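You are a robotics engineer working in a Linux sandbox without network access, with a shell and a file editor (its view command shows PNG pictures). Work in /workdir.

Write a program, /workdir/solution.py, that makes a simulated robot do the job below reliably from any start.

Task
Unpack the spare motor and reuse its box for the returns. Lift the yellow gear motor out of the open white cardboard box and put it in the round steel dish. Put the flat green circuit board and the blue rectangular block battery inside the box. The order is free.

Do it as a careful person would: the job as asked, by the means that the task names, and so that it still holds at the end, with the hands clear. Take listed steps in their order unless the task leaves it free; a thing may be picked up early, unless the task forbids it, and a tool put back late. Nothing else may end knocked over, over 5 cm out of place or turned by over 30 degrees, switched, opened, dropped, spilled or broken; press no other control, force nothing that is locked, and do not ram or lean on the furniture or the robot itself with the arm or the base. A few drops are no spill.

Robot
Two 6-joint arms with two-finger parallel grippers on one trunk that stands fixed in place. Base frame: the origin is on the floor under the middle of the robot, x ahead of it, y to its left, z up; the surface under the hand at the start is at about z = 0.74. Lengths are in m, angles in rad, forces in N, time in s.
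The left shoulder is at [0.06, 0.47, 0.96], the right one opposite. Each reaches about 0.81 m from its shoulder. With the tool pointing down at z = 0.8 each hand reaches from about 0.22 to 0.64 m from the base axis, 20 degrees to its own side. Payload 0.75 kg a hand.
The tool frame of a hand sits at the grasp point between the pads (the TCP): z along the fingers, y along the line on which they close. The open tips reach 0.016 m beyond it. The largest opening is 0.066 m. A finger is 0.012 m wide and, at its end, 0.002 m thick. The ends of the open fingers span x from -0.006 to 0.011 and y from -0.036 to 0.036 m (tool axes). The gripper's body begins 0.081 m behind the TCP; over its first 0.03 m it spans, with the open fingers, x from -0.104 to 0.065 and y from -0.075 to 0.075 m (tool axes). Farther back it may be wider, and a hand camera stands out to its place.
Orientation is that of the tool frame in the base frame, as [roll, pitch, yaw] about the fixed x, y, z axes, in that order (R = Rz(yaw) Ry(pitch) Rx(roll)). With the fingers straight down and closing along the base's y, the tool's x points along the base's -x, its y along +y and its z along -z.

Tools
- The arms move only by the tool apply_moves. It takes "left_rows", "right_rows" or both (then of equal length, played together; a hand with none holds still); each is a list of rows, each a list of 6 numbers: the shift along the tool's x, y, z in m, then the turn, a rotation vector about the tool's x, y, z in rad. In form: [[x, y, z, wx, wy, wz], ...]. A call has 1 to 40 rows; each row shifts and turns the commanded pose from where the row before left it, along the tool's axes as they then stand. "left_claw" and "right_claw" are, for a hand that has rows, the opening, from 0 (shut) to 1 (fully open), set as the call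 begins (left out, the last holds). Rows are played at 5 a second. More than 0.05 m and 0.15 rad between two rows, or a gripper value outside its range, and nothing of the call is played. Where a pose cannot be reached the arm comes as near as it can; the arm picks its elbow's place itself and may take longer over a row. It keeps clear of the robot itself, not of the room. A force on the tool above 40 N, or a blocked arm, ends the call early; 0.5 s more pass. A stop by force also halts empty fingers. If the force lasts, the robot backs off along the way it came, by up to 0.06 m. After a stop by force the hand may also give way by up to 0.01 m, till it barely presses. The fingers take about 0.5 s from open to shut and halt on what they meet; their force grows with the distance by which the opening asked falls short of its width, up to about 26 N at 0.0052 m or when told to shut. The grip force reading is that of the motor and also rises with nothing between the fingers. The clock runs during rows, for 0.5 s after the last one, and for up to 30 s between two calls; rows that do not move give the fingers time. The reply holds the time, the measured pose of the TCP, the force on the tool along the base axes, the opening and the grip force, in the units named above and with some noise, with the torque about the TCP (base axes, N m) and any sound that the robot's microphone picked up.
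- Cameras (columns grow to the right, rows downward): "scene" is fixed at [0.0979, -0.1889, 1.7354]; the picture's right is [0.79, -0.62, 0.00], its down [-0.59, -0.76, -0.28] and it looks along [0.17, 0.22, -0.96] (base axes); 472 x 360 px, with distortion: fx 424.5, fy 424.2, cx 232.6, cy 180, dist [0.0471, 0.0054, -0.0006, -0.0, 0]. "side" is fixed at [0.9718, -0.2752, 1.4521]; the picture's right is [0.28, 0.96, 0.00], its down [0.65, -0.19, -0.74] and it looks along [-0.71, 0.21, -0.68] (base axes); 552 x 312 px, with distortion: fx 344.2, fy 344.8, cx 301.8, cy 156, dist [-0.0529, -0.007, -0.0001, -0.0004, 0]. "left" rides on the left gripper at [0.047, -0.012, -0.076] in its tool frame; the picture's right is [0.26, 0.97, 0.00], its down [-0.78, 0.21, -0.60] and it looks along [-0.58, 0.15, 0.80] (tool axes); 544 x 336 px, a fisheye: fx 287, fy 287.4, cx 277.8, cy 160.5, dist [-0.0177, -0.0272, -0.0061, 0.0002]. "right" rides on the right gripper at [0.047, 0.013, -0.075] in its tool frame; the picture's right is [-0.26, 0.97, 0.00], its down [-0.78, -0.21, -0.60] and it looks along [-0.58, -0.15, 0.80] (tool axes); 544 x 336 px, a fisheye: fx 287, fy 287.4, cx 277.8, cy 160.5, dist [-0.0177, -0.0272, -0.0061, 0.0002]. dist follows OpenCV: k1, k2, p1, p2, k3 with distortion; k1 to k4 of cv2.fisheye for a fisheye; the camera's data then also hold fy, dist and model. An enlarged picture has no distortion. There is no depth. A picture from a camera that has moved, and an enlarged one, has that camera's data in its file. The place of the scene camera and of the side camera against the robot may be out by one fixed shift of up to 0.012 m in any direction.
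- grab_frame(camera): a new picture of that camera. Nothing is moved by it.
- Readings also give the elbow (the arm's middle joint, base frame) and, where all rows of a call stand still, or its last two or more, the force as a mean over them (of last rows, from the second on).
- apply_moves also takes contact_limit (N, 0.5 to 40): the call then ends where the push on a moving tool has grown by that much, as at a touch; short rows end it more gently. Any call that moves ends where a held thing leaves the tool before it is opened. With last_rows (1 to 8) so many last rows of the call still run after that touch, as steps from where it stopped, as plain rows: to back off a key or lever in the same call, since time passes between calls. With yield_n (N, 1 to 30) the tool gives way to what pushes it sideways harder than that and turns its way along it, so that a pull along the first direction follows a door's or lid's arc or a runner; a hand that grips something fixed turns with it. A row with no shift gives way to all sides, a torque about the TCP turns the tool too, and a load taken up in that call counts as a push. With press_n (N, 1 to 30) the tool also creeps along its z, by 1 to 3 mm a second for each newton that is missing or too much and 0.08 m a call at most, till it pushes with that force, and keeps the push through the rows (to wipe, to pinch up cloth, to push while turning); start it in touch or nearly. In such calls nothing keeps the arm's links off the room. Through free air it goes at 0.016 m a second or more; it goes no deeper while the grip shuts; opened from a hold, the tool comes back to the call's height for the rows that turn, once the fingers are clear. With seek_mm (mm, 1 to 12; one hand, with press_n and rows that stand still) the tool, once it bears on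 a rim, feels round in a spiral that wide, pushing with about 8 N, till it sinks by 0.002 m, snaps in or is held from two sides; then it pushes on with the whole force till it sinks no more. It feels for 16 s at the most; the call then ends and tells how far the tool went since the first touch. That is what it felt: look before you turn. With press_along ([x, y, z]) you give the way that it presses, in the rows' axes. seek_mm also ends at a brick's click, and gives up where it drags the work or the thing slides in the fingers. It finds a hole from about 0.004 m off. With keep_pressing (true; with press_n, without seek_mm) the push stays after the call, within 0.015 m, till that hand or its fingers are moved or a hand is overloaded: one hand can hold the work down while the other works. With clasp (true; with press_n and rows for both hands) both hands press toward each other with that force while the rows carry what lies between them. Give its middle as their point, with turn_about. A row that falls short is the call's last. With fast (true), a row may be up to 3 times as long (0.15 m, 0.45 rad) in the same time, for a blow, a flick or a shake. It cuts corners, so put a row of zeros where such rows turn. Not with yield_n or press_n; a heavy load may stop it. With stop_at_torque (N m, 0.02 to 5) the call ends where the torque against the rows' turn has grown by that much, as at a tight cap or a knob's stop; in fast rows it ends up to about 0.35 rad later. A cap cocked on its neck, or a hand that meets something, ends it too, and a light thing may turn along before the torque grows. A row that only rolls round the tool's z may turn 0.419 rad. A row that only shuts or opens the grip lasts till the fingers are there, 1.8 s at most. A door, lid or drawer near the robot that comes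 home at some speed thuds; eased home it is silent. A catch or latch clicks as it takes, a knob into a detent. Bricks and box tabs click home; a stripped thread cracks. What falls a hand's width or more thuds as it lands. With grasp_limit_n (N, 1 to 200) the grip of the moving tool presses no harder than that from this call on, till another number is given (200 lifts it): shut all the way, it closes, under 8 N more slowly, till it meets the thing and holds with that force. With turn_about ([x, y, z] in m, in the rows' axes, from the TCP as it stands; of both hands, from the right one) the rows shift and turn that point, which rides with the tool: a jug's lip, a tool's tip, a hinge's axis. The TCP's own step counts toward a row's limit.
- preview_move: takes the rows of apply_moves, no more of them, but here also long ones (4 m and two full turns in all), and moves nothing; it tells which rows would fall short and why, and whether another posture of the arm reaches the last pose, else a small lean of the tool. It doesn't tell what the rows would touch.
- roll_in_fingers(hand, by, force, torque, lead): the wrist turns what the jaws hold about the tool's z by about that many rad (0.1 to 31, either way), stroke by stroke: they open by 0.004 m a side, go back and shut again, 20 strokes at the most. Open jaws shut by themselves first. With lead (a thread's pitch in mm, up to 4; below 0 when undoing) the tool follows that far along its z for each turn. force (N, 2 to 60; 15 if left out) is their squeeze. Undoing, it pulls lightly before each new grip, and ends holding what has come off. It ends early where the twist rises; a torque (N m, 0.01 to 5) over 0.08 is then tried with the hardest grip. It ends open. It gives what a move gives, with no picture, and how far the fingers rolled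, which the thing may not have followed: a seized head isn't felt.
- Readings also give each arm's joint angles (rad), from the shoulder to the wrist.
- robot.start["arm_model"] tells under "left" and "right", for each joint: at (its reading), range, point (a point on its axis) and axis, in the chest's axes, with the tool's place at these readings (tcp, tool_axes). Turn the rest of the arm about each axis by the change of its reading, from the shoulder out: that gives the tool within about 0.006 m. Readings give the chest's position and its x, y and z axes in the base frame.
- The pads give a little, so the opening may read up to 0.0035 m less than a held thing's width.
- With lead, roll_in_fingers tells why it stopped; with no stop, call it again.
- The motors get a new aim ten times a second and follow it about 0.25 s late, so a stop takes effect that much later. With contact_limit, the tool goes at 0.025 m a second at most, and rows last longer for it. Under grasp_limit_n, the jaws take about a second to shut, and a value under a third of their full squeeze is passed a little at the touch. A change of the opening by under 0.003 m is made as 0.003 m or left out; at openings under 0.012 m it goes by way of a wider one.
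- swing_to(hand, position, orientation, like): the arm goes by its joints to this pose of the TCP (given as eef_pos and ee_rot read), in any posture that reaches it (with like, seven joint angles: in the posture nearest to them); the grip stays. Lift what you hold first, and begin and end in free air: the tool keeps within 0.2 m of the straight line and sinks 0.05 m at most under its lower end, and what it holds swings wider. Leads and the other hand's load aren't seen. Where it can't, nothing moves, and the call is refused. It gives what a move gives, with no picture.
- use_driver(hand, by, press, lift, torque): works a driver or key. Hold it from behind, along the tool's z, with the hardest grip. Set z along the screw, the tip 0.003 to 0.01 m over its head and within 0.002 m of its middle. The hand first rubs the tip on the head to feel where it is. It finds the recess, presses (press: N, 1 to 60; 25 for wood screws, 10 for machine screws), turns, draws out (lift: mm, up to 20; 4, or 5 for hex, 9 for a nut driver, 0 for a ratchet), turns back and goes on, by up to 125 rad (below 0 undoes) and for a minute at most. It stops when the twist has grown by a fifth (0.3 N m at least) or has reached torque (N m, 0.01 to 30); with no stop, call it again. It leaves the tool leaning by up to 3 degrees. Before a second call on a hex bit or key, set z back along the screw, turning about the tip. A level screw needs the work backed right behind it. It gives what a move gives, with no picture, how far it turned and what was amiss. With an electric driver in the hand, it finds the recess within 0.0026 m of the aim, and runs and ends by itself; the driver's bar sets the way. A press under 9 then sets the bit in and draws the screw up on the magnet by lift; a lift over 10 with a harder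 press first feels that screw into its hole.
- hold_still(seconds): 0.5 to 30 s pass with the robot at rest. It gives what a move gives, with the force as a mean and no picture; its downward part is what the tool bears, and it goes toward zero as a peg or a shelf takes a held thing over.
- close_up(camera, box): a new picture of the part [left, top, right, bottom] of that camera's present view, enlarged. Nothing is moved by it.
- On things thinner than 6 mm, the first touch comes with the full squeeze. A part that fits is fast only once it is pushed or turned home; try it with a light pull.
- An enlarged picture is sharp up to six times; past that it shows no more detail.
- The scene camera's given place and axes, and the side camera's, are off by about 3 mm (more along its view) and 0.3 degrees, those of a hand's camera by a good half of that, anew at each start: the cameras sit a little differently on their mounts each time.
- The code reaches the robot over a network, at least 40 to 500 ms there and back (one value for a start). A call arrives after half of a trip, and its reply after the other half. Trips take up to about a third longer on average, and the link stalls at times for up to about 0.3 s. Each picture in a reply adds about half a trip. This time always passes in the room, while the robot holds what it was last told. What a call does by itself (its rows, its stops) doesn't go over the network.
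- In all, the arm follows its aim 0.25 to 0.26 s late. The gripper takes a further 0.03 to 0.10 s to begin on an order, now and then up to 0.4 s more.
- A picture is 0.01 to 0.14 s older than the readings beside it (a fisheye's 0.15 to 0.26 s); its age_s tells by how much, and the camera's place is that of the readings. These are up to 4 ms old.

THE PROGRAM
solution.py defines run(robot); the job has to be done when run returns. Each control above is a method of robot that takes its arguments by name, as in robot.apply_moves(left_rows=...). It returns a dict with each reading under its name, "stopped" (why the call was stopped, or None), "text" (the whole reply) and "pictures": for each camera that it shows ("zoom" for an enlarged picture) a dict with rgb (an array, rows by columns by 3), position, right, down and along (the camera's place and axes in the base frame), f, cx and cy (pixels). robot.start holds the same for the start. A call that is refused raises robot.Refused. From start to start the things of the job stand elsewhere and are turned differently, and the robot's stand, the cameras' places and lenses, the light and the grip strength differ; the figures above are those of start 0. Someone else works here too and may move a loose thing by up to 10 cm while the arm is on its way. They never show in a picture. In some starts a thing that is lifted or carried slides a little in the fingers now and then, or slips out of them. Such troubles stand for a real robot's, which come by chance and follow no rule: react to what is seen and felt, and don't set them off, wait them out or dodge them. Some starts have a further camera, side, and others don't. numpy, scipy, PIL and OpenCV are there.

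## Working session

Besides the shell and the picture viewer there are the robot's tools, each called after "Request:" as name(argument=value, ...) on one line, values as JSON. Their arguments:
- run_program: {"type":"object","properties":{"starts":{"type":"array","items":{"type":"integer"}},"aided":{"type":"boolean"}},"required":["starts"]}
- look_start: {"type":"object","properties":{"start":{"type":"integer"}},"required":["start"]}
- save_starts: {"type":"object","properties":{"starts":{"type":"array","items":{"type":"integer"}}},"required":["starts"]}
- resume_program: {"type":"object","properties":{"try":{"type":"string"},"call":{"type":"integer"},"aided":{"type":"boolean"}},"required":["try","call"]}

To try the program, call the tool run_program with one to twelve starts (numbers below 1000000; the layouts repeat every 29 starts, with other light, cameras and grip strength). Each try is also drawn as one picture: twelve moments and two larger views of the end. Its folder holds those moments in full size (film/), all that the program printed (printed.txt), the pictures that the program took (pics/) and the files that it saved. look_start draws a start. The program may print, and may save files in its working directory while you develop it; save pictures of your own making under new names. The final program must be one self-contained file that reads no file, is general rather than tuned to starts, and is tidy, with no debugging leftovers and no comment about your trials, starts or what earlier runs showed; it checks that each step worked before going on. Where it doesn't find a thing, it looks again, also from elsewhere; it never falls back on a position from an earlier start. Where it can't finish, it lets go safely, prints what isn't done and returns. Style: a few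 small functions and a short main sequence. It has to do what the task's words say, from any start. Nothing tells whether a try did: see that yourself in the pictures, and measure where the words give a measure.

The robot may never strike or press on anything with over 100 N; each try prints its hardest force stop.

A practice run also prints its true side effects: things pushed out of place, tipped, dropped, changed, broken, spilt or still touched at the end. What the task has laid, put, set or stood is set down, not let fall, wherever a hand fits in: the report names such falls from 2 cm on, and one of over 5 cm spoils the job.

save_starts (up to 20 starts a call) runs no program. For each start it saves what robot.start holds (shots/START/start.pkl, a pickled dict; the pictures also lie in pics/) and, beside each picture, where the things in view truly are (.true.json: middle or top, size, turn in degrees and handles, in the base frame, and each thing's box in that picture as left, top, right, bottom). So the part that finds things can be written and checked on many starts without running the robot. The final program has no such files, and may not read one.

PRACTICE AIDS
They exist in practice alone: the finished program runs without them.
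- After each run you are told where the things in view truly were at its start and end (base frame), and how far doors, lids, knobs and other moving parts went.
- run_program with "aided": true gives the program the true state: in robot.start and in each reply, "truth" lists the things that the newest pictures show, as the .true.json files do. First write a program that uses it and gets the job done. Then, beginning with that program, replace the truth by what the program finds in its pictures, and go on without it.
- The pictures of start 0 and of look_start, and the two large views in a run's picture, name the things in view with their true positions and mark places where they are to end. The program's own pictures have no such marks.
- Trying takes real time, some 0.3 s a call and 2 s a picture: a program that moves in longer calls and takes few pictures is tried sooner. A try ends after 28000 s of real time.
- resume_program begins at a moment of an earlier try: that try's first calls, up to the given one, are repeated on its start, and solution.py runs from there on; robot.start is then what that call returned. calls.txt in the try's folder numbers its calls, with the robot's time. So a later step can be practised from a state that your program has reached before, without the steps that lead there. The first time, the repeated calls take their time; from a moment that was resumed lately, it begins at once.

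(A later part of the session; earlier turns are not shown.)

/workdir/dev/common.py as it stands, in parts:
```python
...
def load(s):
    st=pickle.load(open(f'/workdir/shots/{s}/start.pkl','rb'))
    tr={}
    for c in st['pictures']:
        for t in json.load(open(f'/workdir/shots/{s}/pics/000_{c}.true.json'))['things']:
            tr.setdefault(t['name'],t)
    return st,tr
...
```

Request:
run_program(starts=[12,26,13,16,8,14], aided=true)

```text
start 12: the program ran to its end; ended at 347 s after 234 calls; force stops 0; side effects: none; picture: runs/016_start12/film.png
truly, at the start (base frame, m): gear motor middle [0.416, -0.079, 0.766], turned 107.0 degrees; parts dish top [0.544, 0.141, 0.754], turned 98.0 degrees; blinker kit board middle [0.636, -0.281, 0.746], turned 118.0 degrees; spares box middle [0.414, -0.082, 0.788], turned 107.0 degrees; block battery middle [0.218, -0.228, 0.764], turned 128.0 degrees; red probe middle [0.398, -0.278, 0.745], turned -135.0 degrees; black probe middle [0.428, -0.308, 0.745], turned -135.0 degrees; black test lead plug middle [0.34, -0.453, 0.779], turned -135.0 degrees; green rechargeable cell middle [0.492, -0.209, 0.748], turned -135.0 degrees; orange rechargeable cell middle [0.502, -0.22, 0.748], turned -135.0 degrees; black test lead middle [0.37, -0.41, 0.746]; blue rechargeable cell middle [0.513, -0.23, 0.748], turned -135.0 degrees; foam pad middle [0.414, -0.082, 0.748], turned 107.0 degrees; red test lead middle [0.28, -0.413, 0.746]; red test lead plug middle [0.318, -0.474, 0.779], turned -135.0 degrees; cell tray middle [0.509, -0.226, 0.744], turned -135.0 degrees
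truly, at the end (base frame, m): gear motor middle [0.538, 0.138, 0.766], turned -45.0 degrees; parts dish top [0.544, 0.141, 0.754], turned 98.0 degrees; blinker kit board middle [0.415, -0.08, 0.753], turned -160.0 degrees; spares box middle [0.413, -0.081, 0.788], turned 108.0 degrees; block battery middle [0.411, -0.066, 0.781], turned 12.0 degrees; red test lead plug middle [0.318, -0.474, 0.779], turned -135.0 degrees; black test lead plug middle [0.34, -0.453, 0.779], turned -135.0 degrees; meter dial middle [0.364, -0.499, 0.778], turned to 0.0 degrees (shut 0.0, open 270.0); red test lead middle [0.28, -0.413, 0.746]; multimeter middle [0.371, -0.506, 0.758], turned -135.0 degrees; new carbon filter middle [0.271, -0.599, 0.745], turned -135.0 degrees; black test lead middle [0.37, -0.41, 0.746]; push switch middle [0.14, -0.647, 0.774], turned -46.0 degrees; push switch middle [0.15, -0.661, 0.775], turned -123.0 degrees; push switch middle [0.127, -0.661, 0.779], turned 135.0 degrees; push switch middle [0.138, -0.661, 0.774], turned -54.0 degrees
truly, parts that move: meter dial turns from 0 (shut) to 270 (open) degrees: 0 at the start, 0 to 0 on the way, 0 at the end; front case latch turns from 0 (shut) to 178 (open) degrees: 178 at the start, 178 to 178 on the way, 178 at the end; kitchen scale tare button slides from 0 (shut) to 2 (open) mm: -0 at the start, -0 to -0 on the way, -0 at the end; switch plunger slides from 0 (shut) to 2 (open) mm: -0 at the start, -0 to -0 on the way, -0 at the end; motor axle turns from 0 (shut) to 360 (open) degrees: -0 at the start, -0 to -0 on the way, -0 at the end; fan power key slides from 0 (shut) to 2 (open) mm: -0 at the start, -0 to -0 on the way, -0 at the end
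Looking again: the box doesn't show where it was.
Looking again: the motor doesn't show where it was.

start 26: the program ran to its end; ended at 444 s after 283 calls; force stops 0; side effects: none; picture: runs/016_start26/film.png
truly, at the start (base frame, m): gear motor middle [0.339, -0.055, 0.766], turned 70.0 degrees; parts dish top [0.285, 0.129, 0.754], turned 131.0 degrees; blinker kit board middle [0.52, -0.035, 0.746], turned -90.0 degrees; spares box middle [0.336, -0.057, 0.788], turned 70.0 degrees; block battery middle [0.226, -0.278, 0.764], turned -116.0 degrees; soldering iron middle [0.456, 0.136, 0.78], turned -90.0 degrees; steel parts dish middle [0.285, 0.129, 0.761], turned 131.0 degrees; iron stand middle [0.455, 0.122, 0.763], turned -90.0 degrees; foam pad middle [0.336, -0.057, 0.748], turned 70.0 degrees; tin of brass wool middle [0.54, 0.115, 0.755], turned -90.0 degrees; iron cord middle [0.533, 0.225, 0.751]; reel of solder middle [0.557, 0.05, 0.755], turned 150.0 degrees; green rechargeable cell middle [0.446, -0.1, 0.748], turned -90.0 degrees; orange rechargeable cell middle [0.461, -0.1, 0.748], turned -90.0 degrees; blue rechargeable cell middle [0.476, -0.1, 0.748], turned -90.0 degrees; cell tray middle [0.47, -0.1, 0.744], turned -90.0 degrees
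truly, at the end (base frame, m): gear motor middle [0.289, 0.128, 0.766], turned 31.0 degrees; parts dish top [0.285, 0.129, 0.754], turned 131.0 degrees; blinker kit board middle [0.336, -0.057, 0.753], turned -17.0 degrees; spares box middle [0.336, -0.056, 0.788], turned 71.0 degrees; block battery middle [0.344, -0.026, 0.761], turned 162.0 degrees; spares box lid middle [0.28, -0.5, 0.744], turned -90.0 degrees; microfibre cloth middle [0.289, 0.658, 0.761], its own corners [[0.334, 0.761, 0.743], [0.37, 0.645, 0.743], [0.239, 0.528, 0.743], [0.289, 0.717, 0.804]], 28% lying open; nail brush middle [0.45, 0.52, 0.757], turned -80.0 degrees; supply lead plug middle [0.463, 0.369, 0.768], turned -90.0 degrees; red test lead middle [0.44, -0.394, 0.746]; red test lead plug middle [0.51, -0.41, 0.779], turned -90.0 degrees; black test lead plug middle [0.51, -0.38, 0.779], turned -90.0 degrees; LED lamp board middle [0.455, 0.35, 0.749], turned -90.0 degrees; cross screwdriver middle [0.525, 0.5, 0.755], turned -86.0 degrees; meter dial middle [0.56, -0.395, 0.778], turned to 0.0 degrees (shut 0.0, open 270.0); black test lead middle [0.502, -0.328, 0.746]
truly, parts that move: meter dial turns from 0 (shut) to 270 (open) degrees: 0 at the start, 0 to 0 on the way, 0 at the end; supply power key slides from 0 (shut) to 2 (open) mm: -0 at the start, -0 to -0 on the way, -0 at the end; voltage dial turns from 0 (shut) to 270 (open) degrees: 0 at the start, 0 to 0 on the way, 0 at the end; heat dial turns from 0 (shut) to 270 (open) degrees: 0 at the start, 0 to 0 on the way, 0 at the end; motor axle turns from 0 (shut) to 360 (open) degrees: -0 at the start, -0 to -0 on the way, -0 at the end; tester power key slides from 0 (shut) to 2 (open) mm: -0 at the start, -0 to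 -0 on the way, -0 at the end; test key slides from 0 (shut) to 2 (open) mm: -0 at the start, -0 to -0 on the way, -0 at the end; fan power key slides from 0 (shut) to 2 (open) mm: -0 at the start, -0 to -0 on the way, -0 at the end
Looking again: something is in the hand's way.
Looking again: something is in the hand's way.
Looking again: something is in the hand's way.
Looking again: the circuit board doesn't show where it was.

start 13: the program ran to its end; ended at 272 s after 182 calls; force stops 0; side effects: none; picture: runs/016_start13/film.png
truly, at the start (base frame, m): gear motor middle [0.324, -0.092, 0.766], turned -45.0 degrees; parts dish top [0.282, 0.227, 0.754], turned 9.0 degrees; blinker kit board middle [0.456, -0.023, 0.746], turned 19.0 degrees; spares box middle [0.324, -0.089, 0.788], turned -45.0 degrees; block battery middle [0.233, -0.187, 0.764], turned 36.0 degrees; soldering iron middle [0.456, 0.136, 0.78], turned -90.0 degrees; foam pad middle [0.324, -0.089, 0.748], turned -45.0 degrees; steel parts dish middle [0.282, 0.227, 0.761], turned 9.0 degrees; iron stand middle [0.455, 0.122, 0.763], turned -90.0 degrees; green rechargeable cell middle [0.446, -0.1, 0.748], turned -90.0 degrees; red probe middle [0.428, -0.215, 0.745], turned -90.0 degrees; orange rechargeable cell middle [0.461, -0.1, 0.748], turned -90.0 degrees; blue rechargeable cell middle [0.476, -0.1, 0.748], turned -90.0 degrees; cell tray middle [0.47, -0.1, 0.744], turned -90.0 degrees; purple rechargeable cell middle [0.491, -0.1, 0.748], turned -90.0 degrees; black probe middle [0.47, -0.215, 0.745], turned -90.0 degrees
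truly, at the end (base frame, m): gear motor middle [0.292, 0.224, 0.766], turned 34.0 degrees; parts dish top [0.282, 0.227, 0.754], turned 9.0 degrees; blinker kit board middle [0.326, -0.093, 0.753], turned 38.0 degrees; spares box middle [0.321, -0.087, 0.788], turned -46.0 degrees; block battery middle [0.299, -0.067, 0.759], turned 40.0 degrees; spares box lid middle [0.28, -0.5, 0.744], turned -90.0 degrees; microfibre cloth middle [0.289, 0.658, 0.761], its own corners [[0.334, 0.761, 0.743], [0.37, 0.645, 0.743], [0.239, 0.528, 0.743], [0.289, 0.717, 0.804]], 28% lying open; nail brush middle [0.45, 0.52, 0.757], turned -80.0 degrees; red test lead middle [0.44, -0.394, 0.746]; supply lead plug middle [0.463, 0.369, 0.768], turned -90.0 degrees; red test lead plug middle [0.51, -0.41, 0.779], turned -90.0 degrees; black test lead plug middle [0.51, -0.38, 0.779], turned -90.0 degrees; steel parts dish middle [0.282, 0.227, 0.761], turned 9.0 degrees; LED lamp board middle [0.455, 0.35, 0.749], turned -90.0 degrees; motor axle middle [0.314, 0.214, 0.763], turned to -0.0 degrees (shut 0.0, open 360.0); cross screwdriver middle [0.525, 0.5, 0.755], turned -86.0 degrees
truly, parts that move: meter dial turns from 0 (shut) to 270 (open) degrees: 0 at the start, 0 to 0 on the way, 0 at the end; supply power key slides from 0 (shut) to 2 (open) mm: -0 at the start, -0 to -0 on the way, -0 at the end; voltage dial turns from 0 (shut) to 270 (open) degrees: 0 at the start, 0 to 0 on the way, 0 at the end; heat dial turns from 0 (shut) to 270 (open) degrees: 0 at the start, 0 to 0 on the way, 0 at the end; motor axle turns from 0 (shut) to 360 (open) degrees: -0 at the start, -0 to -0 on the way, -0 at the end
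Looking again: the box doesn't show where it was.

start 16: the program ran to its end; ended at 300 s after 183 calls; force stops 0; side effects: spares box was pushed out of place; picture: runs/016_start16/film.png
truly, at the start (base frame, m): gear motor middle [0.381, -0.04, 0.766], turned -66.0 degrees; parts dish top [0.358, 0.242, 0.754], turned 5.0 degrees; blinker kit board middle [0.613, 0.059, 0.746], turned 90.0 degrees; spares box middle [0.382, -0.037, 0.788], turned -66.0 degrees; block battery middle [0.243, -0.25, 0.764], turned 125.0 degrees; steel parts dish middle [0.358, 0.242, 0.761], turned 5.0 degrees; soldering iron middle [0.506, 0.236, 0.78], turned -90.0 degrees; foam pad middle [0.382, -0.037, 0.748], turned -66.0 degrees; iron stand middle [0.505, 0.222, 0.763], turned -90.0 degrees; red probe middle [0.478, -0.115, 0.745], turned -90.0 degrees; black probe middle [0.52, -0.115, 0.745], turned -90.0 degrees; green rechargeable cell middle [0.496, 0.0, 0.748], turned -90.0 degrees; red test lead middle [0.49, -0.294, 0.746]; orange rechargeable cell middle [0.511, 0.0, 0.748], turned -90.0 degrees; blue rechargeable cell middle [0.526, 0.0, 0.748], turned -90.0 degrees; spares box lid middle [0.33, -0.4, 0.744], turned -90.0 degrees
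truly, at the end (base frame, m): gear motor middle [0.374, 0.236, 0.766], turned 41.0 degrees; parts dish top [0.358, 0.242, 0.754], turned 5.0 degrees; blinker kit board middle [0.301, 0.105, 0.755], turned 164.0 degrees; spares box middle [0.296, 0.106, 0.788], turned -104.0 degrees; block battery middle [0.315, 0.141, 0.773], turned -14.0 degrees; spares box lid middle [0.33, -0.4, 0.744], turned -90.0 degrees; supply lead plug middle [0.513, 0.469, 0.768], turned -90.0 degrees; steel parts dish middle [0.358, 0.242, 0.761], turned 5.0 degrees; LED lamp board middle [0.505, 0.45, 0.749], turned -90.0 degrees; nail brush middle [0.5, 0.62, 0.757], turned -80.0 degrees; microfibre cloth middle [0.339, 0.758, 0.761], its own corners [[0.384, 0.861, 0.743], [0.42, 0.745, 0.743], [0.289, 0.628, 0.743], [0.339, 0.817, 0.804]], 28% lying open; red test lead middle [0.49, -0.294, 0.746]; soldering iron middle [0.506, 0.236, 0.78], turned -90.0 degrees
truly, parts that move: switch plunger slides from 0 (shut) to 2 (open) mm: -0 at the start, -0 to -0 on the way, -0 at the end; meter dial turns from 0 (shut) to 270 (open) degrees: 0 at the start, 0 to 0 on the way, 0 at the end; motor axle turns from 0 (shut) to 360 (open) degrees: -0 at the start, -0 to -0 on the way, -0 at the end; heat dial turns from 0 (shut) to 270 (open) degrees: 0 at the start, 0 to 0 on the way, 0 at the end; station power key slides from 0 (shut) to 2 (open) mm: -0 at the start, -0 to -0 on the way, -0 at the end; fan power key slides from 0 (shut) to 2 (open) mm: -0 at the start, -0 to -0 on the way, -0 at the end
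Looking again: the box doesn't show where it was.

start 8: the program ran to its end; ended at 867 s after 501 calls; force stops 0; side effects: spares box was pushed out of place; spares box is still touched; picture: runs/016_start8/film.png
truly, at the start (base frame, m): gear motor middle [0.317, -0.064, 0.766], turned -161.0 degrees; parts dish top [0.287, 0.143, 0.754], turned 69.0 degrees; blinker kit board middle [0.621, -0.062, 0.746], turned 163.0 degrees; spares box middle [0.32, -0.065, 0.788], turned -161.0 degrees; block battery middle [0.411, -0.326, 0.764], turned -106.0 degrees; steel parts dish middle [0.287, 0.143, 0.761], turned 69.0 degrees; motor axle middle [0.299, -0.049, 0.763], turned to -0.0 degrees (shut 0.0, open 360.0); soldering iron middle [0.506, 0.136, 0.78], turned -90.0 degrees; foam pad middle [0.32, -0.065, 0.748], turned -161.0 degrees; iron stand middle [0.505, 0.122, 0.763], turned -90.0 degrees; tin of brass wool middle [0.59, 0.115, 0.755], turned -90.0 degrees; green rechargeable cell middle [0.496, -0.1, 0.748], turned -90.0 degrees; orange rechargeable cell middle [0.511, -0.1, 0.748], turned -90.0 degrees; black test lead plug middle [0.56, -0.38, 0.779], turned -90.0 degrees; blue rechargeable cell middle [0.526, -0.1, 0.748], turned -90.0 degrees; red test lead plug middle [0.56, -0.41, 0.779], turned -90.0 degrees
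truly, at the end (base frame, m): gear motor middle [0.28, 0.152, 0.766], turned -136.0 degrees; parts dish top [0.287, 0.143, 0.754], turned 69.0 degrees; blinker kit board middle [0.241, -0.463, 1.044], turned 179.0 degrees; spares box middle [0.245, -0.474, 1.078], turned 89.0 degrees; block battery middle [0.411, -0.326, 0.764], turned -106.0 degrees; spares box lid middle [0.33, -0.5, 0.744], turned -90.0 degrees; microfibre cloth middle [0.339, 0.658, 0.761], its own corners [[0.384, 0.761, 0.743], [0.42, 0.645, 0.743], [0.289, 0.528, 0.743], [0.339, 0.717, 0.804]], 28% lying open; nail brush middle [0.5, 0.52, 0.757], turned -80.0 degrees; red test lead middle [0.49, -0.394, 0.746]; supply lead plug middle [0.513, 0.369, 0.768], turned -90.0 degrees; red test lead plug middle [0.56, -0.41, 0.779], turned -90.0 degrees; LED lamp board middle [0.505, 0.35, 0.749], turned -90.0 degrees; black test lead plug middle [0.56, -0.38, 0.779], turned -90.0 degrees; motor axle middle [0.257, 0.157, 0.763], turned to -0.0 degrees (shut 0.0, open 360.0)
truly, parts that move: motor axle turns from 0 (shut) to 360 (open) degrees: -0 at the start, -0 to -0 on the way, -0 at the end; meter dial turns from 0 (shut) to 270 (open) degrees: 0 at the start, 0 to 0 on the way, 0 at the end; fan power key slides from 0 (shut) to 2 (open) mm: -0 at the start, -0 to -0 on the way, -0 at the end; voltage dial turns from 0 (shut) to 270 (open) degrees: 0 at the start, 0 to 0 on the way, 0 at the end
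Looking again: the circuit board doesn't show in the box.
Looking again: the box can't be found.
Looking again: the box can't be found.
Looking again: the box can't be found.
Looking again: the box can't be found.
Looking again: the box can't be found.
Looking again: the box can't be found.
Looking again: the box can't be found.
Looking again: the box can't be found.
Looking again: the box can't be found.
Looking again: the box can't be found.
Looking again: the box can't be found.
Looking again: the box can't be found.
Looking again: the box can't be found.
Looking again: the box can't be found.
Not done: the circuit board isn't in the box.
Not done: the battery isn't in the box.

start 14: the program ran to its end; ended at 350 s after 204 calls; force stops 0; side effects: none; picture: runs/016_start14/film.png
truly, at the start (base frame, m): gear motor middle [0.415, 0.061, 0.766], turned 90.0 degrees; parts dish top [0.312, 0.313, 0.754], turned 38.0 degrees; blinker kit board middle [0.614, 0.044, 0.746], turned -91.0 degrees; spares box middle [0.413, 0.058, 0.788], turned 90.0 degrees; block battery middle [0.301, -0.257, 0.764], turned -53.0 degrees; soldering iron middle [0.506, 0.236, 0.78], turned -90.0 degrees; steel parts dish middle [0.312, 0.313, 0.761], turned 38.0 degrees; foam pad middle [0.413, 0.058, 0.748], turned 90.0 degrees; red probe middle [0.478, -0.115, 0.745], turned -90.0 degrees; iron stand middle [0.505, 0.222, 0.763], turned -90.0 degrees; black probe middle [0.52, -0.115, 0.745], turned -90.0 degrees; green rechargeable cell middle [0.496, 0.0, 0.748], turned -90.0 degrees; orange rechargeable cell middle [0.511, 0.0, 0.748], turned -90.0 degrees; tin of brass wool middle [0.59, 0.215, 0.755], turned -90.0 degrees; blue rechargeable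 cell middle [0.526, 0.0, 0.748], turned -90.0 degrees; cell tray middle [0.52, 0.0, 0.744], turned -90.0 degrees
truly, at the end (base frame, m): gear motor middle [0.325, 0.313, 0.766], turned 63.0 degrees; parts dish top [0.312, 0.313, 0.754], turned 38.0 degrees; blinker kit board middle [0.416, 0.055, 0.753], turned 3.0 degrees; spares box middle [0.409, 0.054, 0.788], turned 91.0 degrees; block battery middle [0.411, 0.069, 0.781], turned -7.0 degrees; spares box lid middle [0.33, -0.4, 0.744], turned -90.0 degrees; steel parts dish middle [0.312, 0.313, 0.761], turned 38.0 degrees; supply lead plug middle [0.513, 0.469, 0.768], turned -90.0 degrees; LED lamp board middle [0.505, 0.45, 0.749], turned -90.0 degrees; nail brush middle [0.5, 0.62, 0.757], turned -80.0 degrees; microfibre cloth middle [0.339, 0.758, 0.761], its own corners [[0.384, 0.861, 0.743], [0.42, 0.745, 0.743], [0.289, 0.628, 0.743], [0.339, 0.817, 0.804]], 28% lying open; red test lead middle [0.49, -0.294, 0.746]
truly, parts that move: voltage dial turns from 0 (shut) to 270 (open) degrees: 0 at the start, 0 to 0 on the way, 0 at the end; motor axle turns from 0 (shut) to 360 (open) degrees: -0 at the start, -0 to -0 on the way, -0 at the end; meter dial turns from 0 (shut) to 270 (open) degrees: 0 at the start, 0 to 0 on the way, 0 at the end; switch plunger slides from 0 (shut) to 2 (open) mm: -0 at the start, -0 to -0 on the way, -0 at the end; heat dial turns from 0 (shut) to 270 (open) degrees: 0 at the start, 0 to 0 on the way, 0 at the end; station power key slides from 0 (shut) to 2 (open) mm: -0 at the start, -0 to -0 on the way, -0 at the end; fan power key slides from 0 (shut) to 2 (open) mm: -0 at the start, -0 to -0 on the way, -0 at the end
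```

```bash
cd /workdir/dev; python3 ev.py 016; python3 - <<'E'
import pickle,numpy as np
for s in (8,16):
    L=pickle.load(open(f'../runs/016_start{s}/log.pkl','rb')); prev=None; n=0
    for i,(nm,k,o) in enumerate(L):
        b=next((t for t in o.get('truth',[]) if t['name']=='spares box'),None)
        if b and 't' in o and nm=='apply_moves':
            side='left' if 'left_rows' in k else 'right'
            if o[side+'_eef_pos'][2]<.82 and np.hypot(*(np.array(o[side+'_eef_pos'])-b['centre'])[:2])<.04 and o[side+'_grip_width']>.045 or b['centre'][2]>.79 and n<5:
                n+=b['centre'][2]>.79
                print(s,i,side[0],o[side+'_eef_pos'],k.get(side+'_claw'),o[side+'_grip_width'],o[side+'_finger_force'],b['centre'],b['yaw'],b['tilt'])
E
```

```text
016_start12 235
  hold motor@60 w21.3 f33 rel[13.  1.  8.]: 66:[17. -2.  8.] t1 end 75 23s 
  hold motor@109 w21.3 f33 rel[ 7. -1. 11.]: 115:[11. -1. 11.] t19 end 129 26s 
  moved board calls 146 147 by 5mm 0deg to [0.643, -0.279, 0.746] 0 hand 23>23mm
  moved board calls 147 148 by 0mm 32deg to [0.643, -0.279, 0.746] 0 hand 23>20mm
  moved board calls 149 150 by 4mm 0deg to [0.638, -0.281, 0.746] 0 hand 21>29mm
  hold board@168 w48.6 f33 rel[ 3. -7. 16.]: 172:[ 4. -6. 18.] t3 174:[ 7. -1. 14.] t16 end 188 25s 
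  moved board calls 189 190 by 8mm 1deg to [0.416, -0.08, 0.753] 1 hand 10>31mm
  hold batt@209 w16.4 f33 rel[ 2. -6.  2.]: 212:[-0. -5.  5.] t2 215:[ 5. -5. 12.] t8 224:[ 3. -8. 13.] t9 end 227 24s 
  moved batt calls 229 230 by 5mm -5deg to [0.411, -0.066, 0.781] 12 hand 38>73mm
  END {'motor': ([0.538, 0.138, 0.766], 0), 'board': ([0.415, -0.08, 0.753], 3), 'box': ([0.413, -0.081, 0.788], 0), 'batt': ([0.411, -0.066, 0.781], 12), 'dish': ([0.544, 0.141, 0.761], 0)}
016_start13 183
  hold motor@38 w21.3 f26 rel[10. -1.  9.]: 45:[ 9. -4. 10.] t1 end 53 21s 
  hold motor@71 w21.3 f26 rel[2. 6. 7.]: 77:[-0.  7.  8.] t1 end 90 24s 
  hold board@108 w49.0 f26 rel[10.  5. 10.]: 114:[ 8. -0. 11.] t14 end 136 36s 
  hold batt@156 w16.5 f26 rel[1. 1. 6.]: end 175 24s 
  moved board calls 177 178 by 5mm -7deg to [0.325, -0.092, 0.753] 4 hand 59>93mm
  moved batt calls 177 178 by 34mm -4deg to [0.299, -0.067, 0.759] 117 hand 30>63mm
  END {'motor': ([0.292, 0.224, 0.766], 0), 'board': ([0.326, -0.093, 0.753], 4), 'box': ([0.321, -0.087, 0.788], 0), 'batt': ([0.299, -0.067, 0.759], 116), 'dish': ([0.282, 0.227, 0.761], 0)}
016_start14 205
  hold motor@41 w21.3 f33 rel[-2. -9.  5.]: 47:[-9. -8.  6.] t1 49:[-9. -4.  7.] t1 end 60 28s 
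  moved board calls 76 77 by 8mm 5deg to [0.61, 0.043, 0.746] 0 hand 16>17mm
  moved board calls 96 97 by 6mm 4deg to [0.608, 0.043, 0.746] 0 hand 16>17mm
  moved board calls 98 99 by 8mm 1deg to [0.602, 0.049, 0.746] 0 hand 16>17mm
  moved board calls 116 117 by 5mm 0deg to [0.606, 0.045, 0.746] 0 hand 17>16mm
  moved board calls 117 118 by 2mm 12deg to [0.606, 0.043, 0.746] 0 hand 17>18mm
  moved board calls 119 120 by 5mm 0deg to [0.602, 0.046, 0.746] 0 hand 19>23mm
  hold board@138 w49.1 f33 rel[-7. -0. 16.]: 144:[  1. -14.  15.] t30 end 159 32s 
  hold batt@178 w16.5 f33 rel[7. 2. 4.]: 183:[10.  1.  5.] t1 184:[ 4.  3. 13.] t19 end 197 28s 
  moved batt calls 198 199 by 5mm -3deg to [0.41, 0.067, 0.781] 18 hand 12>37mm
  END {'motor': ([0.325, 0.313, 0.766], 0), 'board': ([0.416, 0.055, 0.753], 4), 'box': ([0.409, 0.054, 0.788], 0), 'batt': ([0.411, 0.069, 0.781], 15), 'dish': ([0.312, 0.313, 0.761], 0)}
016_start16 184
  moved box calls 49 50 by 181mm -37deg to [0.303, 0.127, 0.804] 19 hand 94>273mm
  moved box calls 50 52 by 26mm 0deg to [0.297, 0.108, 0.788] 0 hand 115>142mm
  hold motor@44 w21.5 f30 rel[-4. -2.  9.]: 48:[-3. -2. 28.] t46 50:[-1.  3. 28.] t44 60:[-8.  3. 19.] t6 61:[-8.  4. 17.] t1 end 63 29s 
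  moved board calls 79 80 by 4mm 1deg to [0.617, 0.055, 0.746] 0 hand 22>21mm
  moved board calls 80 81 by 4mm 38deg to [0.615, 0.059, 0.746] 0 hand 22>27mm
  hold board@101 w48.9 f30 rel[ 3.  5. 13.]: 107:[ 0.  5. 15.] t25 110:[ 4.  1. 18.] t37 125:[ 4.  5. 18.] t28 end 137 49s 
  hold batt@156 w16.3 f30 rel[2. 0. 9.]: 161:[ 3. -1. 12.] t1 162:[11.  6. 16.] t14 end 175 30s 
  moved batt calls 177 178 by 28mm 0deg to [0.315, 0.141, 0.773] 19 hand 35>44mm
  END {'motor': ([0.374, 0.236, 0.766], 0), 'board': ([0.301, 0.105, 0.755], 14), 'box': ([0.296, 0.106, 0.788], 0), 'batt': ([0.315, 0.141, 0.773], 19), 'dish': ([0.358, 0.242, 0.761], 0)}
016_start26 284
  hold motor@43 w27.0 f29 rel[-5. 16.  8.]: 49:[ 5. 10.  7.] t2 58:[ 4. 12.  5.] t1 end 62 27s 
  moved board calls 71 73 by 86mm -1deg to [0.606, -0.038, 0.746] 0 hand 182>55mm
  hold board@90 w48.6 f29 rel[-16. -23.  18.]: 96:[-20. -24.  26.] t3 97:[ -2. -28.  26.] t3 111:[ -8. -27.  25.] t4 112:[-16. -23.  25.] t4 113:[-4.  7. 36.] t45 125:[  4. -24.  42.] t1 126:[  1. -27.  42.] t1 end 128 54s 
  hold board@130 w48.5 f29 rel[  1. -27.  42.]: end 133 3s 
  hold board@134 w48.5 f29 rel[  1. -27.  42.]: 138:[  4. -23.  42.] t1 139:[-5.  7. 35.] t46 151:[  4. -25.  42.] t1 152:[  0. -27.  42.] t2 end 153 27s 
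  hold board@157 w48.5 f29 rel[  0. -27.  42.]: end 158 1s 
  moved board calls 161 162 by 4mm 0deg to [0.302, -0.194, 0.81] 2 hand 50>51mm
  hold board@163 w48.5 f29 rel[  1. -26.  42.]: 165:[-4.  8. 35.] t46 177:[-19. -19.  23.] t2 178:[-13. -21.  23.] t3 end 185 34s 
  hold board@218 w49.0 f29 rel[ 2. -1.  8.]: 221:[ 5. -4.  7.] t1 224:[9. 0. 7.] t2 235:[ 6. -0.  7.] t9 end 238 28s 
  moved board calls 239 240 by 4mm 3deg to [0.336, -0.058, 0.753] 0 hand 7>26mm
  hold batt@258 w16.5 f29 rel[3. 6. 7.]: 261:[ 1. 10.  8.] t3 264:[8. 2. 4.] t4 273:[5. 1. 3.] t3 end 276 27s 
  moved batt calls 278 279 by 33mm -1deg to [0.344, -0.026, 0.761] 124 hand 27>64mm
  END {'motor': ([0.289, 0.128, 0.766], 0), 'board': ([0.336, -0.057, 0.753], 4), 'box': ([0.336, -0.056, 0.788], 0), 'batt': ([0.344, -0.026, 0.761], 124), 'dish': ([0.285, 0.129, 0.761], 0)}
016_start8 502
  moved box calls 44 45 by 5mm 1deg to [0.318, -0.06, 0.788] 0 hand 44>67mm
  hold motor@41 w21.3 f33 rel[10. -5. 12.]: 54:[12. -6. 11.] t0 end 60 22s 
  moved board calls 76 77 by 4mm 0deg to [0.626, -0.059, 0.746] 0 hand 21>21mm
  moved board calls 77 78 by 7mm 23deg to [0.629, -0.065, 0.746] 0 hand 21>17mm
  moved board calls 79 80 by 5mm 0deg to [0.625, -0.068, 0.746] 0 hand 17>20mm
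  hold board@98 w49.0 f33 rel[ 0. -4. 17.]: 104:[-7.  1. 14.] t29 end 119 27s 
  moved board calls 120 121 by 21mm 0deg to [0.311, -0.06, 0.777] 16 hand 21>42mm
  moved box calls 120 121 by 21mm 0deg to [0.318, -0.06, 0.81] 0 hand 14>9mm
  moved board calls 121 122 by 42mm 0deg to [0.312, -0.065, 0.819] 16 hand 21>63mm
  moved box calls 121 122 by 42mm 0deg to [0.319, -0.066, 0.852] 0 hand 13>30mm
  moved board calls 122 123 by 37mm 1deg to [0.319, -0.08, 0.852] 16 hand 22>58mm
  moved box calls 122 123 by 36mm 0deg to [0.326, -0.078, 0.885] 5 hand 13>25mm
  moved board calls 123 124 by 48mm 0deg to [0.337, -0.113, 0.882] 17 hand 24>65mm
  moved box calls 123 124 by 48mm 0deg to [0.343, -0.111, 0.916] 5 hand 11>41mm
  moved board calls 124 126 by 405mm -109deg to [0.239, -0.469, 1.049] 21 hand 24>426mm
  moved box calls 124 126 by 415mm -111deg to [0.244, -0.478, 1.082] 17 hand 11>415mm
  moved board calls 144 145 by 219mm -41deg to [0.303, -0.299, 0.925] 23 hand 926>192mm
  moved box calls 144 145 by 217mm -40deg to [0.298, -0.309, 0.96] 16 hand 936>219mm
  moved board calls 145 147 by 147mm 155deg to [0.326, -0.156, 0.902] 23 hand 32>154mm
  moved box calls 145 147 by 166mm 154deg to [0.334, -0.149, 0.936] 17 hand 12>168mm
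  moved board calls 147 149 by 63mm -79deg to [0.388, -0.169, 0.902] 23 hand 29>83mm
  moved box calls 147 149 by 68mm -79deg to [0.396, -0.176, 0.937] 17 hand 9>74mm
  moved board calls 149 151 by 358mm -36deg to [0.242, -0.463, 1.044] 24 hand 31>379mm
  moved box calls 149 151 by 363mm -36deg to [0.246, -0.474, 1.079] 18 hand 10>362mm
  moved board calls 169 170 by 213mm -40deg to [0.3, -0.298, 0.926] 23 hand 923>187mm
  moved box calls 169 170 by 214mm -39deg to [0.295, -0.307, 0.96] 16 hand 933>214mm
  moved board calls 170 172 by 146mm 154deg to [0.328, -0.157, 0.901] 23 hand 32>154mm
  moved box calls 170 172 by 164mm 154deg to [0.336, -0.15, 0.936] 17 hand 12>167mm
  moved board calls 172 174 by 62mm -79deg to [0.389, -0.169, 0.901] 23 hand 30>82mm
  moved box calls 172 174 by 66mm -79deg to [0.397, -0.176, 0.936] 17 hand 9>73mm
  moved board calls 174 176 by 358mm -36deg to [0.24, -0.461, 1.045] 24 hand 31>380mm
  moved box calls 174 176 by 363mm -36deg to [0.244, -0.472, 1.08] 18 hand 11>363mm
  moved board calls 194 195 by 215mm -40deg to [0.303, -0.296, 0.927] 23 hand 921>187mm
  moved box calls 194 195 by 213mm -39deg to [0.297, -0.306, 0.961] 16 hand 931>214mm
  moved board calls 195 197 by 143mm 154deg to [0.326, -0.157, 0.9] 24 hand 32>151mm
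  moved box calls 195 197 by 164mm 154deg to [0.335, -0.149, 0.935] 17 hand 12>166mm
  moved board calls 197 199 by 62mm -79deg to [0.387, -0.169, 0.901] 23 hand 30>83mm
  moved box calls 197 199 by 66mm -79deg to [0.395, -0.177, 0.936] 17 hand 9>73mm
  moved board calls 199 201 by 358mm -35deg to [0.244, -0.464, 1.046] 24 hand 32>381mm
  moved box calls 199 201 by 363mm -36deg to [0.247, -0.476, 1.08] 18 hand 11>363mm
  moved board calls 219 220 by 217mm -39deg to [0.301, -0.295, 0.926] 23 hand 922>189mm
  moved box calls 219 220 by 217mm -39deg to [0.295, -0.305, 0.96] 16 hand 933>217mm
  moved board calls 220 222 by 143mm 154deg to [0.325, -0.156, 0.901] 24 hand 32>152mm
  moved box calls 220 222 by 163mm 154deg to [0.335, -0.149, 0.936] 18 hand 13>166mm
  moved board calls 222 224 by 63mm -80deg to [0.387, -0.169, 0.9] 24 hand 31>85mm
  moved box calls 222 224 by 67mm -79deg to [0.396, -0.177, 0.934] 17 hand 9>74mm
  moved board calls 224 226 by 357mm -34deg to [0.242, -0.462, 1.044] 24 hand 32>380mm
  moved box calls 224 226 by 363mm -35deg to [0.245, -0.474, 1.078] 18 hand 10>363mm
  moved board calls 244 245 by 216mm -40deg to [0.303, -0.296, 0.925] 24 hand 924>187mm
  moved box calls 244 245 by 214mm -40deg to [0.297, -0.306, 0.96] 17 hand 935>215mm
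  moved board calls 245 247 by 142mm 154deg to [0.326, -0.158, 0.903] 24 hand 33>151mm
  moved box calls 245 247 by 161mm 154deg to [0.335, -0.151, 0.937] 17 hand 13>165mm
  moved board calls 247 249 by 62mm -79deg to [0.387, -0.167, 0.901] 24 hand 30>82mm
  moved box calls 247 249 by 65mm -79deg to [0.395, -0.175, 0.936] 17 hand 9>72mm
  moved board calls 249 251 by 359mm -35deg to [0.241, -0.462, 1.044] 25 hand 32>382mm
  moved box calls 249 251 by 364mm -35deg to [0.244, -0.474, 1.078] 19 hand 11>364mm
  moved board calls 269 270 by 216mm -40deg to [0.303, -0.296, 0.926] 24 hand 919>188mm
  moved box calls 269 270 by 215mm -40deg to [0.297, -0.306, 0.961] 17 hand 931>215mm
  moved board calls 270 272 by 142mm 154deg to [0.326, -0.158, 0.902] 25 hand 33>151mm
  moved box calls 270 272 by 162mm 154deg to [0.335, -0.15, 0.937] 18 hand 13>166mm
  moved board calls 272 274 by 64mm -79deg to [0.389, -0.167, 0.902] 24 hand 31>85mm
  moved box calls 272 274 by 67mm -79deg to [0.397, -0.175, 0.937] 18 hand 9>75mm
  moved board calls 274 276 by 358mm -35deg to [0.24, -0.46, 1.044] 25 hand 33>381mm
  moved box calls 274 276 by 363mm -35deg to [0.243, -0.472, 1.079] 19 hand 11>363mm
  moved board calls 294 295 by 214mm -40deg to [0.303, -0.297, 0.924] 24 hand 918>186mm
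  moved box calls 294 295 by 213mm -40deg to [0.296, -0.308, 0.958] 17 hand 929>214mm
  moved board calls 295 297 by 142mm 154deg to [0.326, -0.158, 0.904] 25 hand 33>152mm
  moved box calls 295 297 by 163mm 154deg to [0.336, -0.151, 0.939] 18 hand 13>167mm
  moved board calls 297 299 by 62mm -79deg to [0.387, -0.169, 0.9] 24 hand 31>83mm
  moved box calls 297 299 by 66mm -79deg to [0.396, -0.177, 0.935] 18 hand 9>73mm
  moved board calls 299 301 by 356mm -35deg to [0.241, -0.459, 1.046] 25 hand 33>378mm
  moved box calls 299 301 by 361mm -35deg to [0.244, -0.471, 1.08] 19 hand 11>361mm
  moved board calls 319 320 by 211mm -40deg to [0.298, -0.297, 0.926] 24 hand 916>181mm
  moved box calls 319 320 by 209mm -40deg to [0.292, -0.308, 0.961] 18 hand 927>210mm
  moved board calls 320 322 by 145mm 154deg to [0.331, -0.158, 0.901] 25 hand 34>155mm
  moved box calls 320 322 by 167mm 154deg to [0.34, -0.15, 0.935] 18 hand 14>171mm
  moved board calls 322 324 by 55mm -79deg to [0.385, -0.167, 0.9] 25 hand 30>78mm
  moved box calls 322 324 by 60mm -79deg to [0.394, -0.175, 0.935] 18 hand 8>67mm
  moved board calls 324 326 by 358mm -35deg to [0.241, -0.461, 1.045] 25 hand 33>381mm
  moved box calls 324 326 by 364mm -35deg to [0.244, -0.473, 1.08] 19 hand 12>364mm
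  moved board calls 344 345 by 215mm -40deg to [0.301, -0.296, 0.925] 24 hand 924>187mm
  moved box calls 344 345 by 214mm -40deg to [0.296, -0.307, 0.96] 18 hand 935>214mm
  moved board calls 345 347 by 143mm 154deg to [0.326, -0.157, 0.902] 25 hand 34>153mm
  moved box calls 345 347 by 164mm 154deg to [0.335, -0.149, 0.937] 19 hand 13>168mm
  moved board calls 347 349 by 61mm -79deg to [0.386, -0.169, 0.9] 25 hand 31>83mm
  moved box calls 347 349 by 66mm -79deg to [0.395, -0.176, 0.935] 18 hand 9>74mm
  moved board calls 349 351 by 357mm -35deg to [0.24, -0.462, 1.043] 25 hand 33>381mm
  moved box calls 349 351 by 363mm -35deg to [0.244, -0.474, 1.078] 19 hand 11>364mm
  moved board calls 369 370 by 218mm -40deg to [0.301, -0.292, 0.927] 25 hand 919>189mm
  moved box calls 369 370 by 216mm -40deg to [0.295, -0.303, 0.962] 18 hand 931>216mm
  moved board calls 370 372 by 138mm 154deg to [0.327, -0.159, 0.902] 25 hand 34>147mm
  moved box calls 370 372 by 158mm 155deg to [0.336, -0.152, 0.937] 18 hand 14>163mm
  moved board calls 372 374 by 59mm -79deg to [0.385, -0.168, 0.901] 25 hand 31>82mm
  moved box calls 372 374 by 64mm -79deg to [0.395, -0.176, 0.935] 19 hand 9>71mm
  moved board calls 374 376 by 359mm -35deg to [0.239, -0.462, 1.046] 26 hand 33>381mm
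  moved box calls 374 376 by 365mm -36deg to [0.242, -0.474, 1.081] 20 hand 11>364mm
  moved board calls 394 395 by 220mm -40deg to [0.303, -0.294, 0.924] 24 hand 920>190mm
  moved box calls 394 395 by 218mm -40deg to [0.298, -0.305, 0.959] 18 hand 931>218mm
  moved board calls 395 397 by 139mm 154deg to [0.327, -0.159, 0.901] 25 hand 34>150mm
  moved box calls 395 397 by 160mm 154deg to [0.336, -0.151, 0.935] 19 hand 13>165mm
  moved board calls 397 399 by 59mm -79deg to [0.385, -0.168, 0.901] 25 hand 31>82mm
  moved box calls 397 399 by 63mm -78deg to [0.394, -0.176, 0.936] 19 hand 8>71mm
  moved board calls 399 401 by 358mm -35deg to [0.24, -0.462, 1.045] 26 hand 33>380mm
  moved box calls 399 401 by 363mm -36deg to [0.243, -0.474, 1.079] 20 hand 12>363mm
  moved board calls 419 420 by 217mm -40deg to [0.3, -0.294, 0.925] 25 hand 921>188mm
  moved box calls 419 420 by 215mm -40deg to [0.294, -0.305, 0.96] 18 hand 933>215mm
  moved board calls 420 422 by 140mm 155deg to [0.328, -0.159, 0.902] 26 hand 34>150mm
  moved box calls 420 422 by 162mm 155deg to [0.337, -0.151, 0.937] 19 hand 14>166mm
  moved board calls 422 424 by 60mm -80deg to [0.387, -0.17, 0.901] 25 hand 31>83mm
  moved box calls 422 424 by 65mm -79deg to [0.396, -0.178, 0.935] 19 hand 9>73mm
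  moved board calls 424 426 by 358mm -35deg to [0.237, -0.461, 1.045] 26 hand 33>381mm
  moved box calls 424 426 by 364mm -36deg to [0.24, -0.473, 1.08] 20 hand 11>363mm
  moved board calls 444 445 by 219mm -40deg to [0.302, -0.293, 0.926] 25 hand 919>190mm
  moved box calls 444 445 by 217mm -40deg to [0.296, -0.304, 0.961] 18 hand 931>217mm
  moved board calls 445 447 by 138mm 154deg to [0.326, -0.159, 0.902] 26 hand 34>149mm
  moved box calls 445 447 by 160mm 155deg to [0.335, -0.151, 0.936] 19 hand 15>164mm
  moved board calls 447 449 by 59mm -78deg to [0.384, -0.168, 0.9] 25 hand 31>81mm
  moved box calls 447 449 by 63mm -79deg to [0.393, -0.176, 0.935] 19 hand 8>71mm
  moved board calls 449 451 by 356mm -36deg to [0.24, -0.46, 1.044] 26 hand 33>378mm
  moved box calls 449 451 by 361mm -36deg to [0.244, -0.472, 1.078] 20 hand 12>360mm
  moved board calls 469 470 by 212mm -39deg to [0.3, -0.297, 0.926] 25 hand 919>184mm
  moved box calls 469 470 by 211mm -39deg to [0.294, -0.308, 0.96] 19 hand 930>211mm
  moved board calls 470 472 by 144mm 153deg to [0.328, -0.158, 0.901] 26 hand 34>155mm
  moved box calls 470 472 by 165mm 154deg to [0.337, -0.15, 0.936] 19 hand 14>170mm
  moved board calls 472 474 by 58mm -78deg to [0.385, -0.169, 0.9] 25 hand 31>81mm
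  moved box calls 472 474 by 63mm -79deg to [0.394, -0.176, 0.935] 19 hand 9>71mm
  moved board calls 474 476 by 359mm -36deg to [0.239, -0.463, 1.045] 26 hand 33>381mm
  moved box calls 474 476 by 364mm -36deg to [0.244, -0.475, 1.079] 20 hand 12>364mm
  moved board calls 494 495 by 218mm -40deg to [0.3, -0.293, 0.925] 25 hand 921>189mm
  moved box calls 494 495 by 216mm -40deg to [0.295, -0.304, 0.959] 19 hand 933>216mm
  moved board calls 495 497 by 139mm 155deg to [0.325, -0.158, 0.902] 26 hand 34>150mm
  moved box calls 495 497 by 160mm 155deg to [0.334, -0.15, 0.937] 19 hand 14>165mm
  moved board calls 497 499 by 61mm -79deg to [0.385, -0.17, 0.9] 26 hand 31>84mm
  moved box calls 497 499 by 67mm -79deg to [0.395, -0.177, 0.935] 19 hand 9>75mm
  moved board calls 499 501 by 357mm -36deg to [0.241, -0.463, 1.044] 26 hand 33>379mm
  moved box calls 499 501 by 362mm -36deg to [0.245, -0.474, 1.078] 20 hand 11>362mm
  END {'motor': ([0.28, 0.152, 0.766], 0), 'board': ([0.241, -0.463, 1.044], 26), 'box': ([0.245, -0.474, 1.078], 20), 'batt': ([0.411, -0.326, 0.764], 0), 'dish': ([0.287, 0.143, 0.761], 0)}
8 114 r [0.3235, -0.0729, 0.8177] None 0.049 32.9 [0.318, -0.06, 0.788] -160.0 0
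8 115 r [0.3217, -0.0692, 0.8064] None 0.049 33.0 [0.318, -0.06, 0.788] -160.0 0
8 116 r [0.3204, -0.0669, 0.7925] None 0.049 33.1 [0.318, -0.06, 0.788] -160.0 0
8 117 r [0.3188, -0.0655, 0.7807] None 0.049 32.8 [0.318, -0.06, 0.788] -160.0 0
8 118 r [0.3175, -0.0633, 0.7761] None 0.049 32.9 [0.318, -0.059, 0.788] -160.0 0
8 119 r [0.3186, -0.0619, 0.7756] 0.7878787878787878 0.052 0.1 [0.319, -0.059, 0.789] -160.0 0
8 120 r [0.3182, -0.0616, 0.7755] None 0.052 0.0 [0.318, -0.059, 0.789] -160.0 0
8 121 r [0.3176, -0.063, 0.7972] None 0.052 0.0 [0.318, -0.06, 0.81] -160.0 0
8 122 r [0.3198, -0.0681, 0.8391] None 0.052 0.1 [0.319, -0.066, 0.852] -160.0 0
8 123 r [0.3256, -0.076, 0.8743] None 0.052 0.1 [0.326, -0.078, 0.885] -160.0 5
8 124 r [0.3432, -0.109, 0.905] 1.0 0.0526 0.0 [0.343, -0.111, 0.916] -160.0 5
8 126 r [0.2467, -0.4821, 1.0749] 1.0 0.0526 0.1 [0.244, -0.478, 1.082] 89.0 17
16 50 l [0.2953, 0.202, 0.8903] None 0.0215 30.3 [0.303, 0.127, 0.804] -105.0 19
16 132 l [0.2928, 0.1041, 0.8171] None 0.0489 30.1 [0.297, 0.108, 0.788] -105.0 0
16 133 l [0.2944, 0.1054, 0.8022] None 0.0489 30.0 [0.297, 0.108, 0.788] -105.0 0
16 134 l [0.2966, 0.1017, 0.7932] None 0.0489 30.3 [0.297, 0.108, 0.788] -105.0 0
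16 135 l [0.2972, 0.099, 0.7819] None 0.0489 29.9 [0.297, 0.107, 0.788] -105.0 0
16 136 l [0.2993, 0.0997, 0.7789] None 0.0489 30.0 [0.297, 0.107, 0.788] -105.0 0
16 137 l [0.2994, 0.0995, 0.779] 0.7878787878787878 0.0519 0.1 [0.297, 0.107, 0.788] -104.0 0
16 138 l [0.3001, 0.1001, 0.7789] None 0.0517 0.0 [0.297, 0.107, 0.788] -105.0 0
16 139 l [0.2994, 0.1001, 0.7991] None 0.0519 0.1 [0.297, 0.107, 0.788] -104.0 0
```

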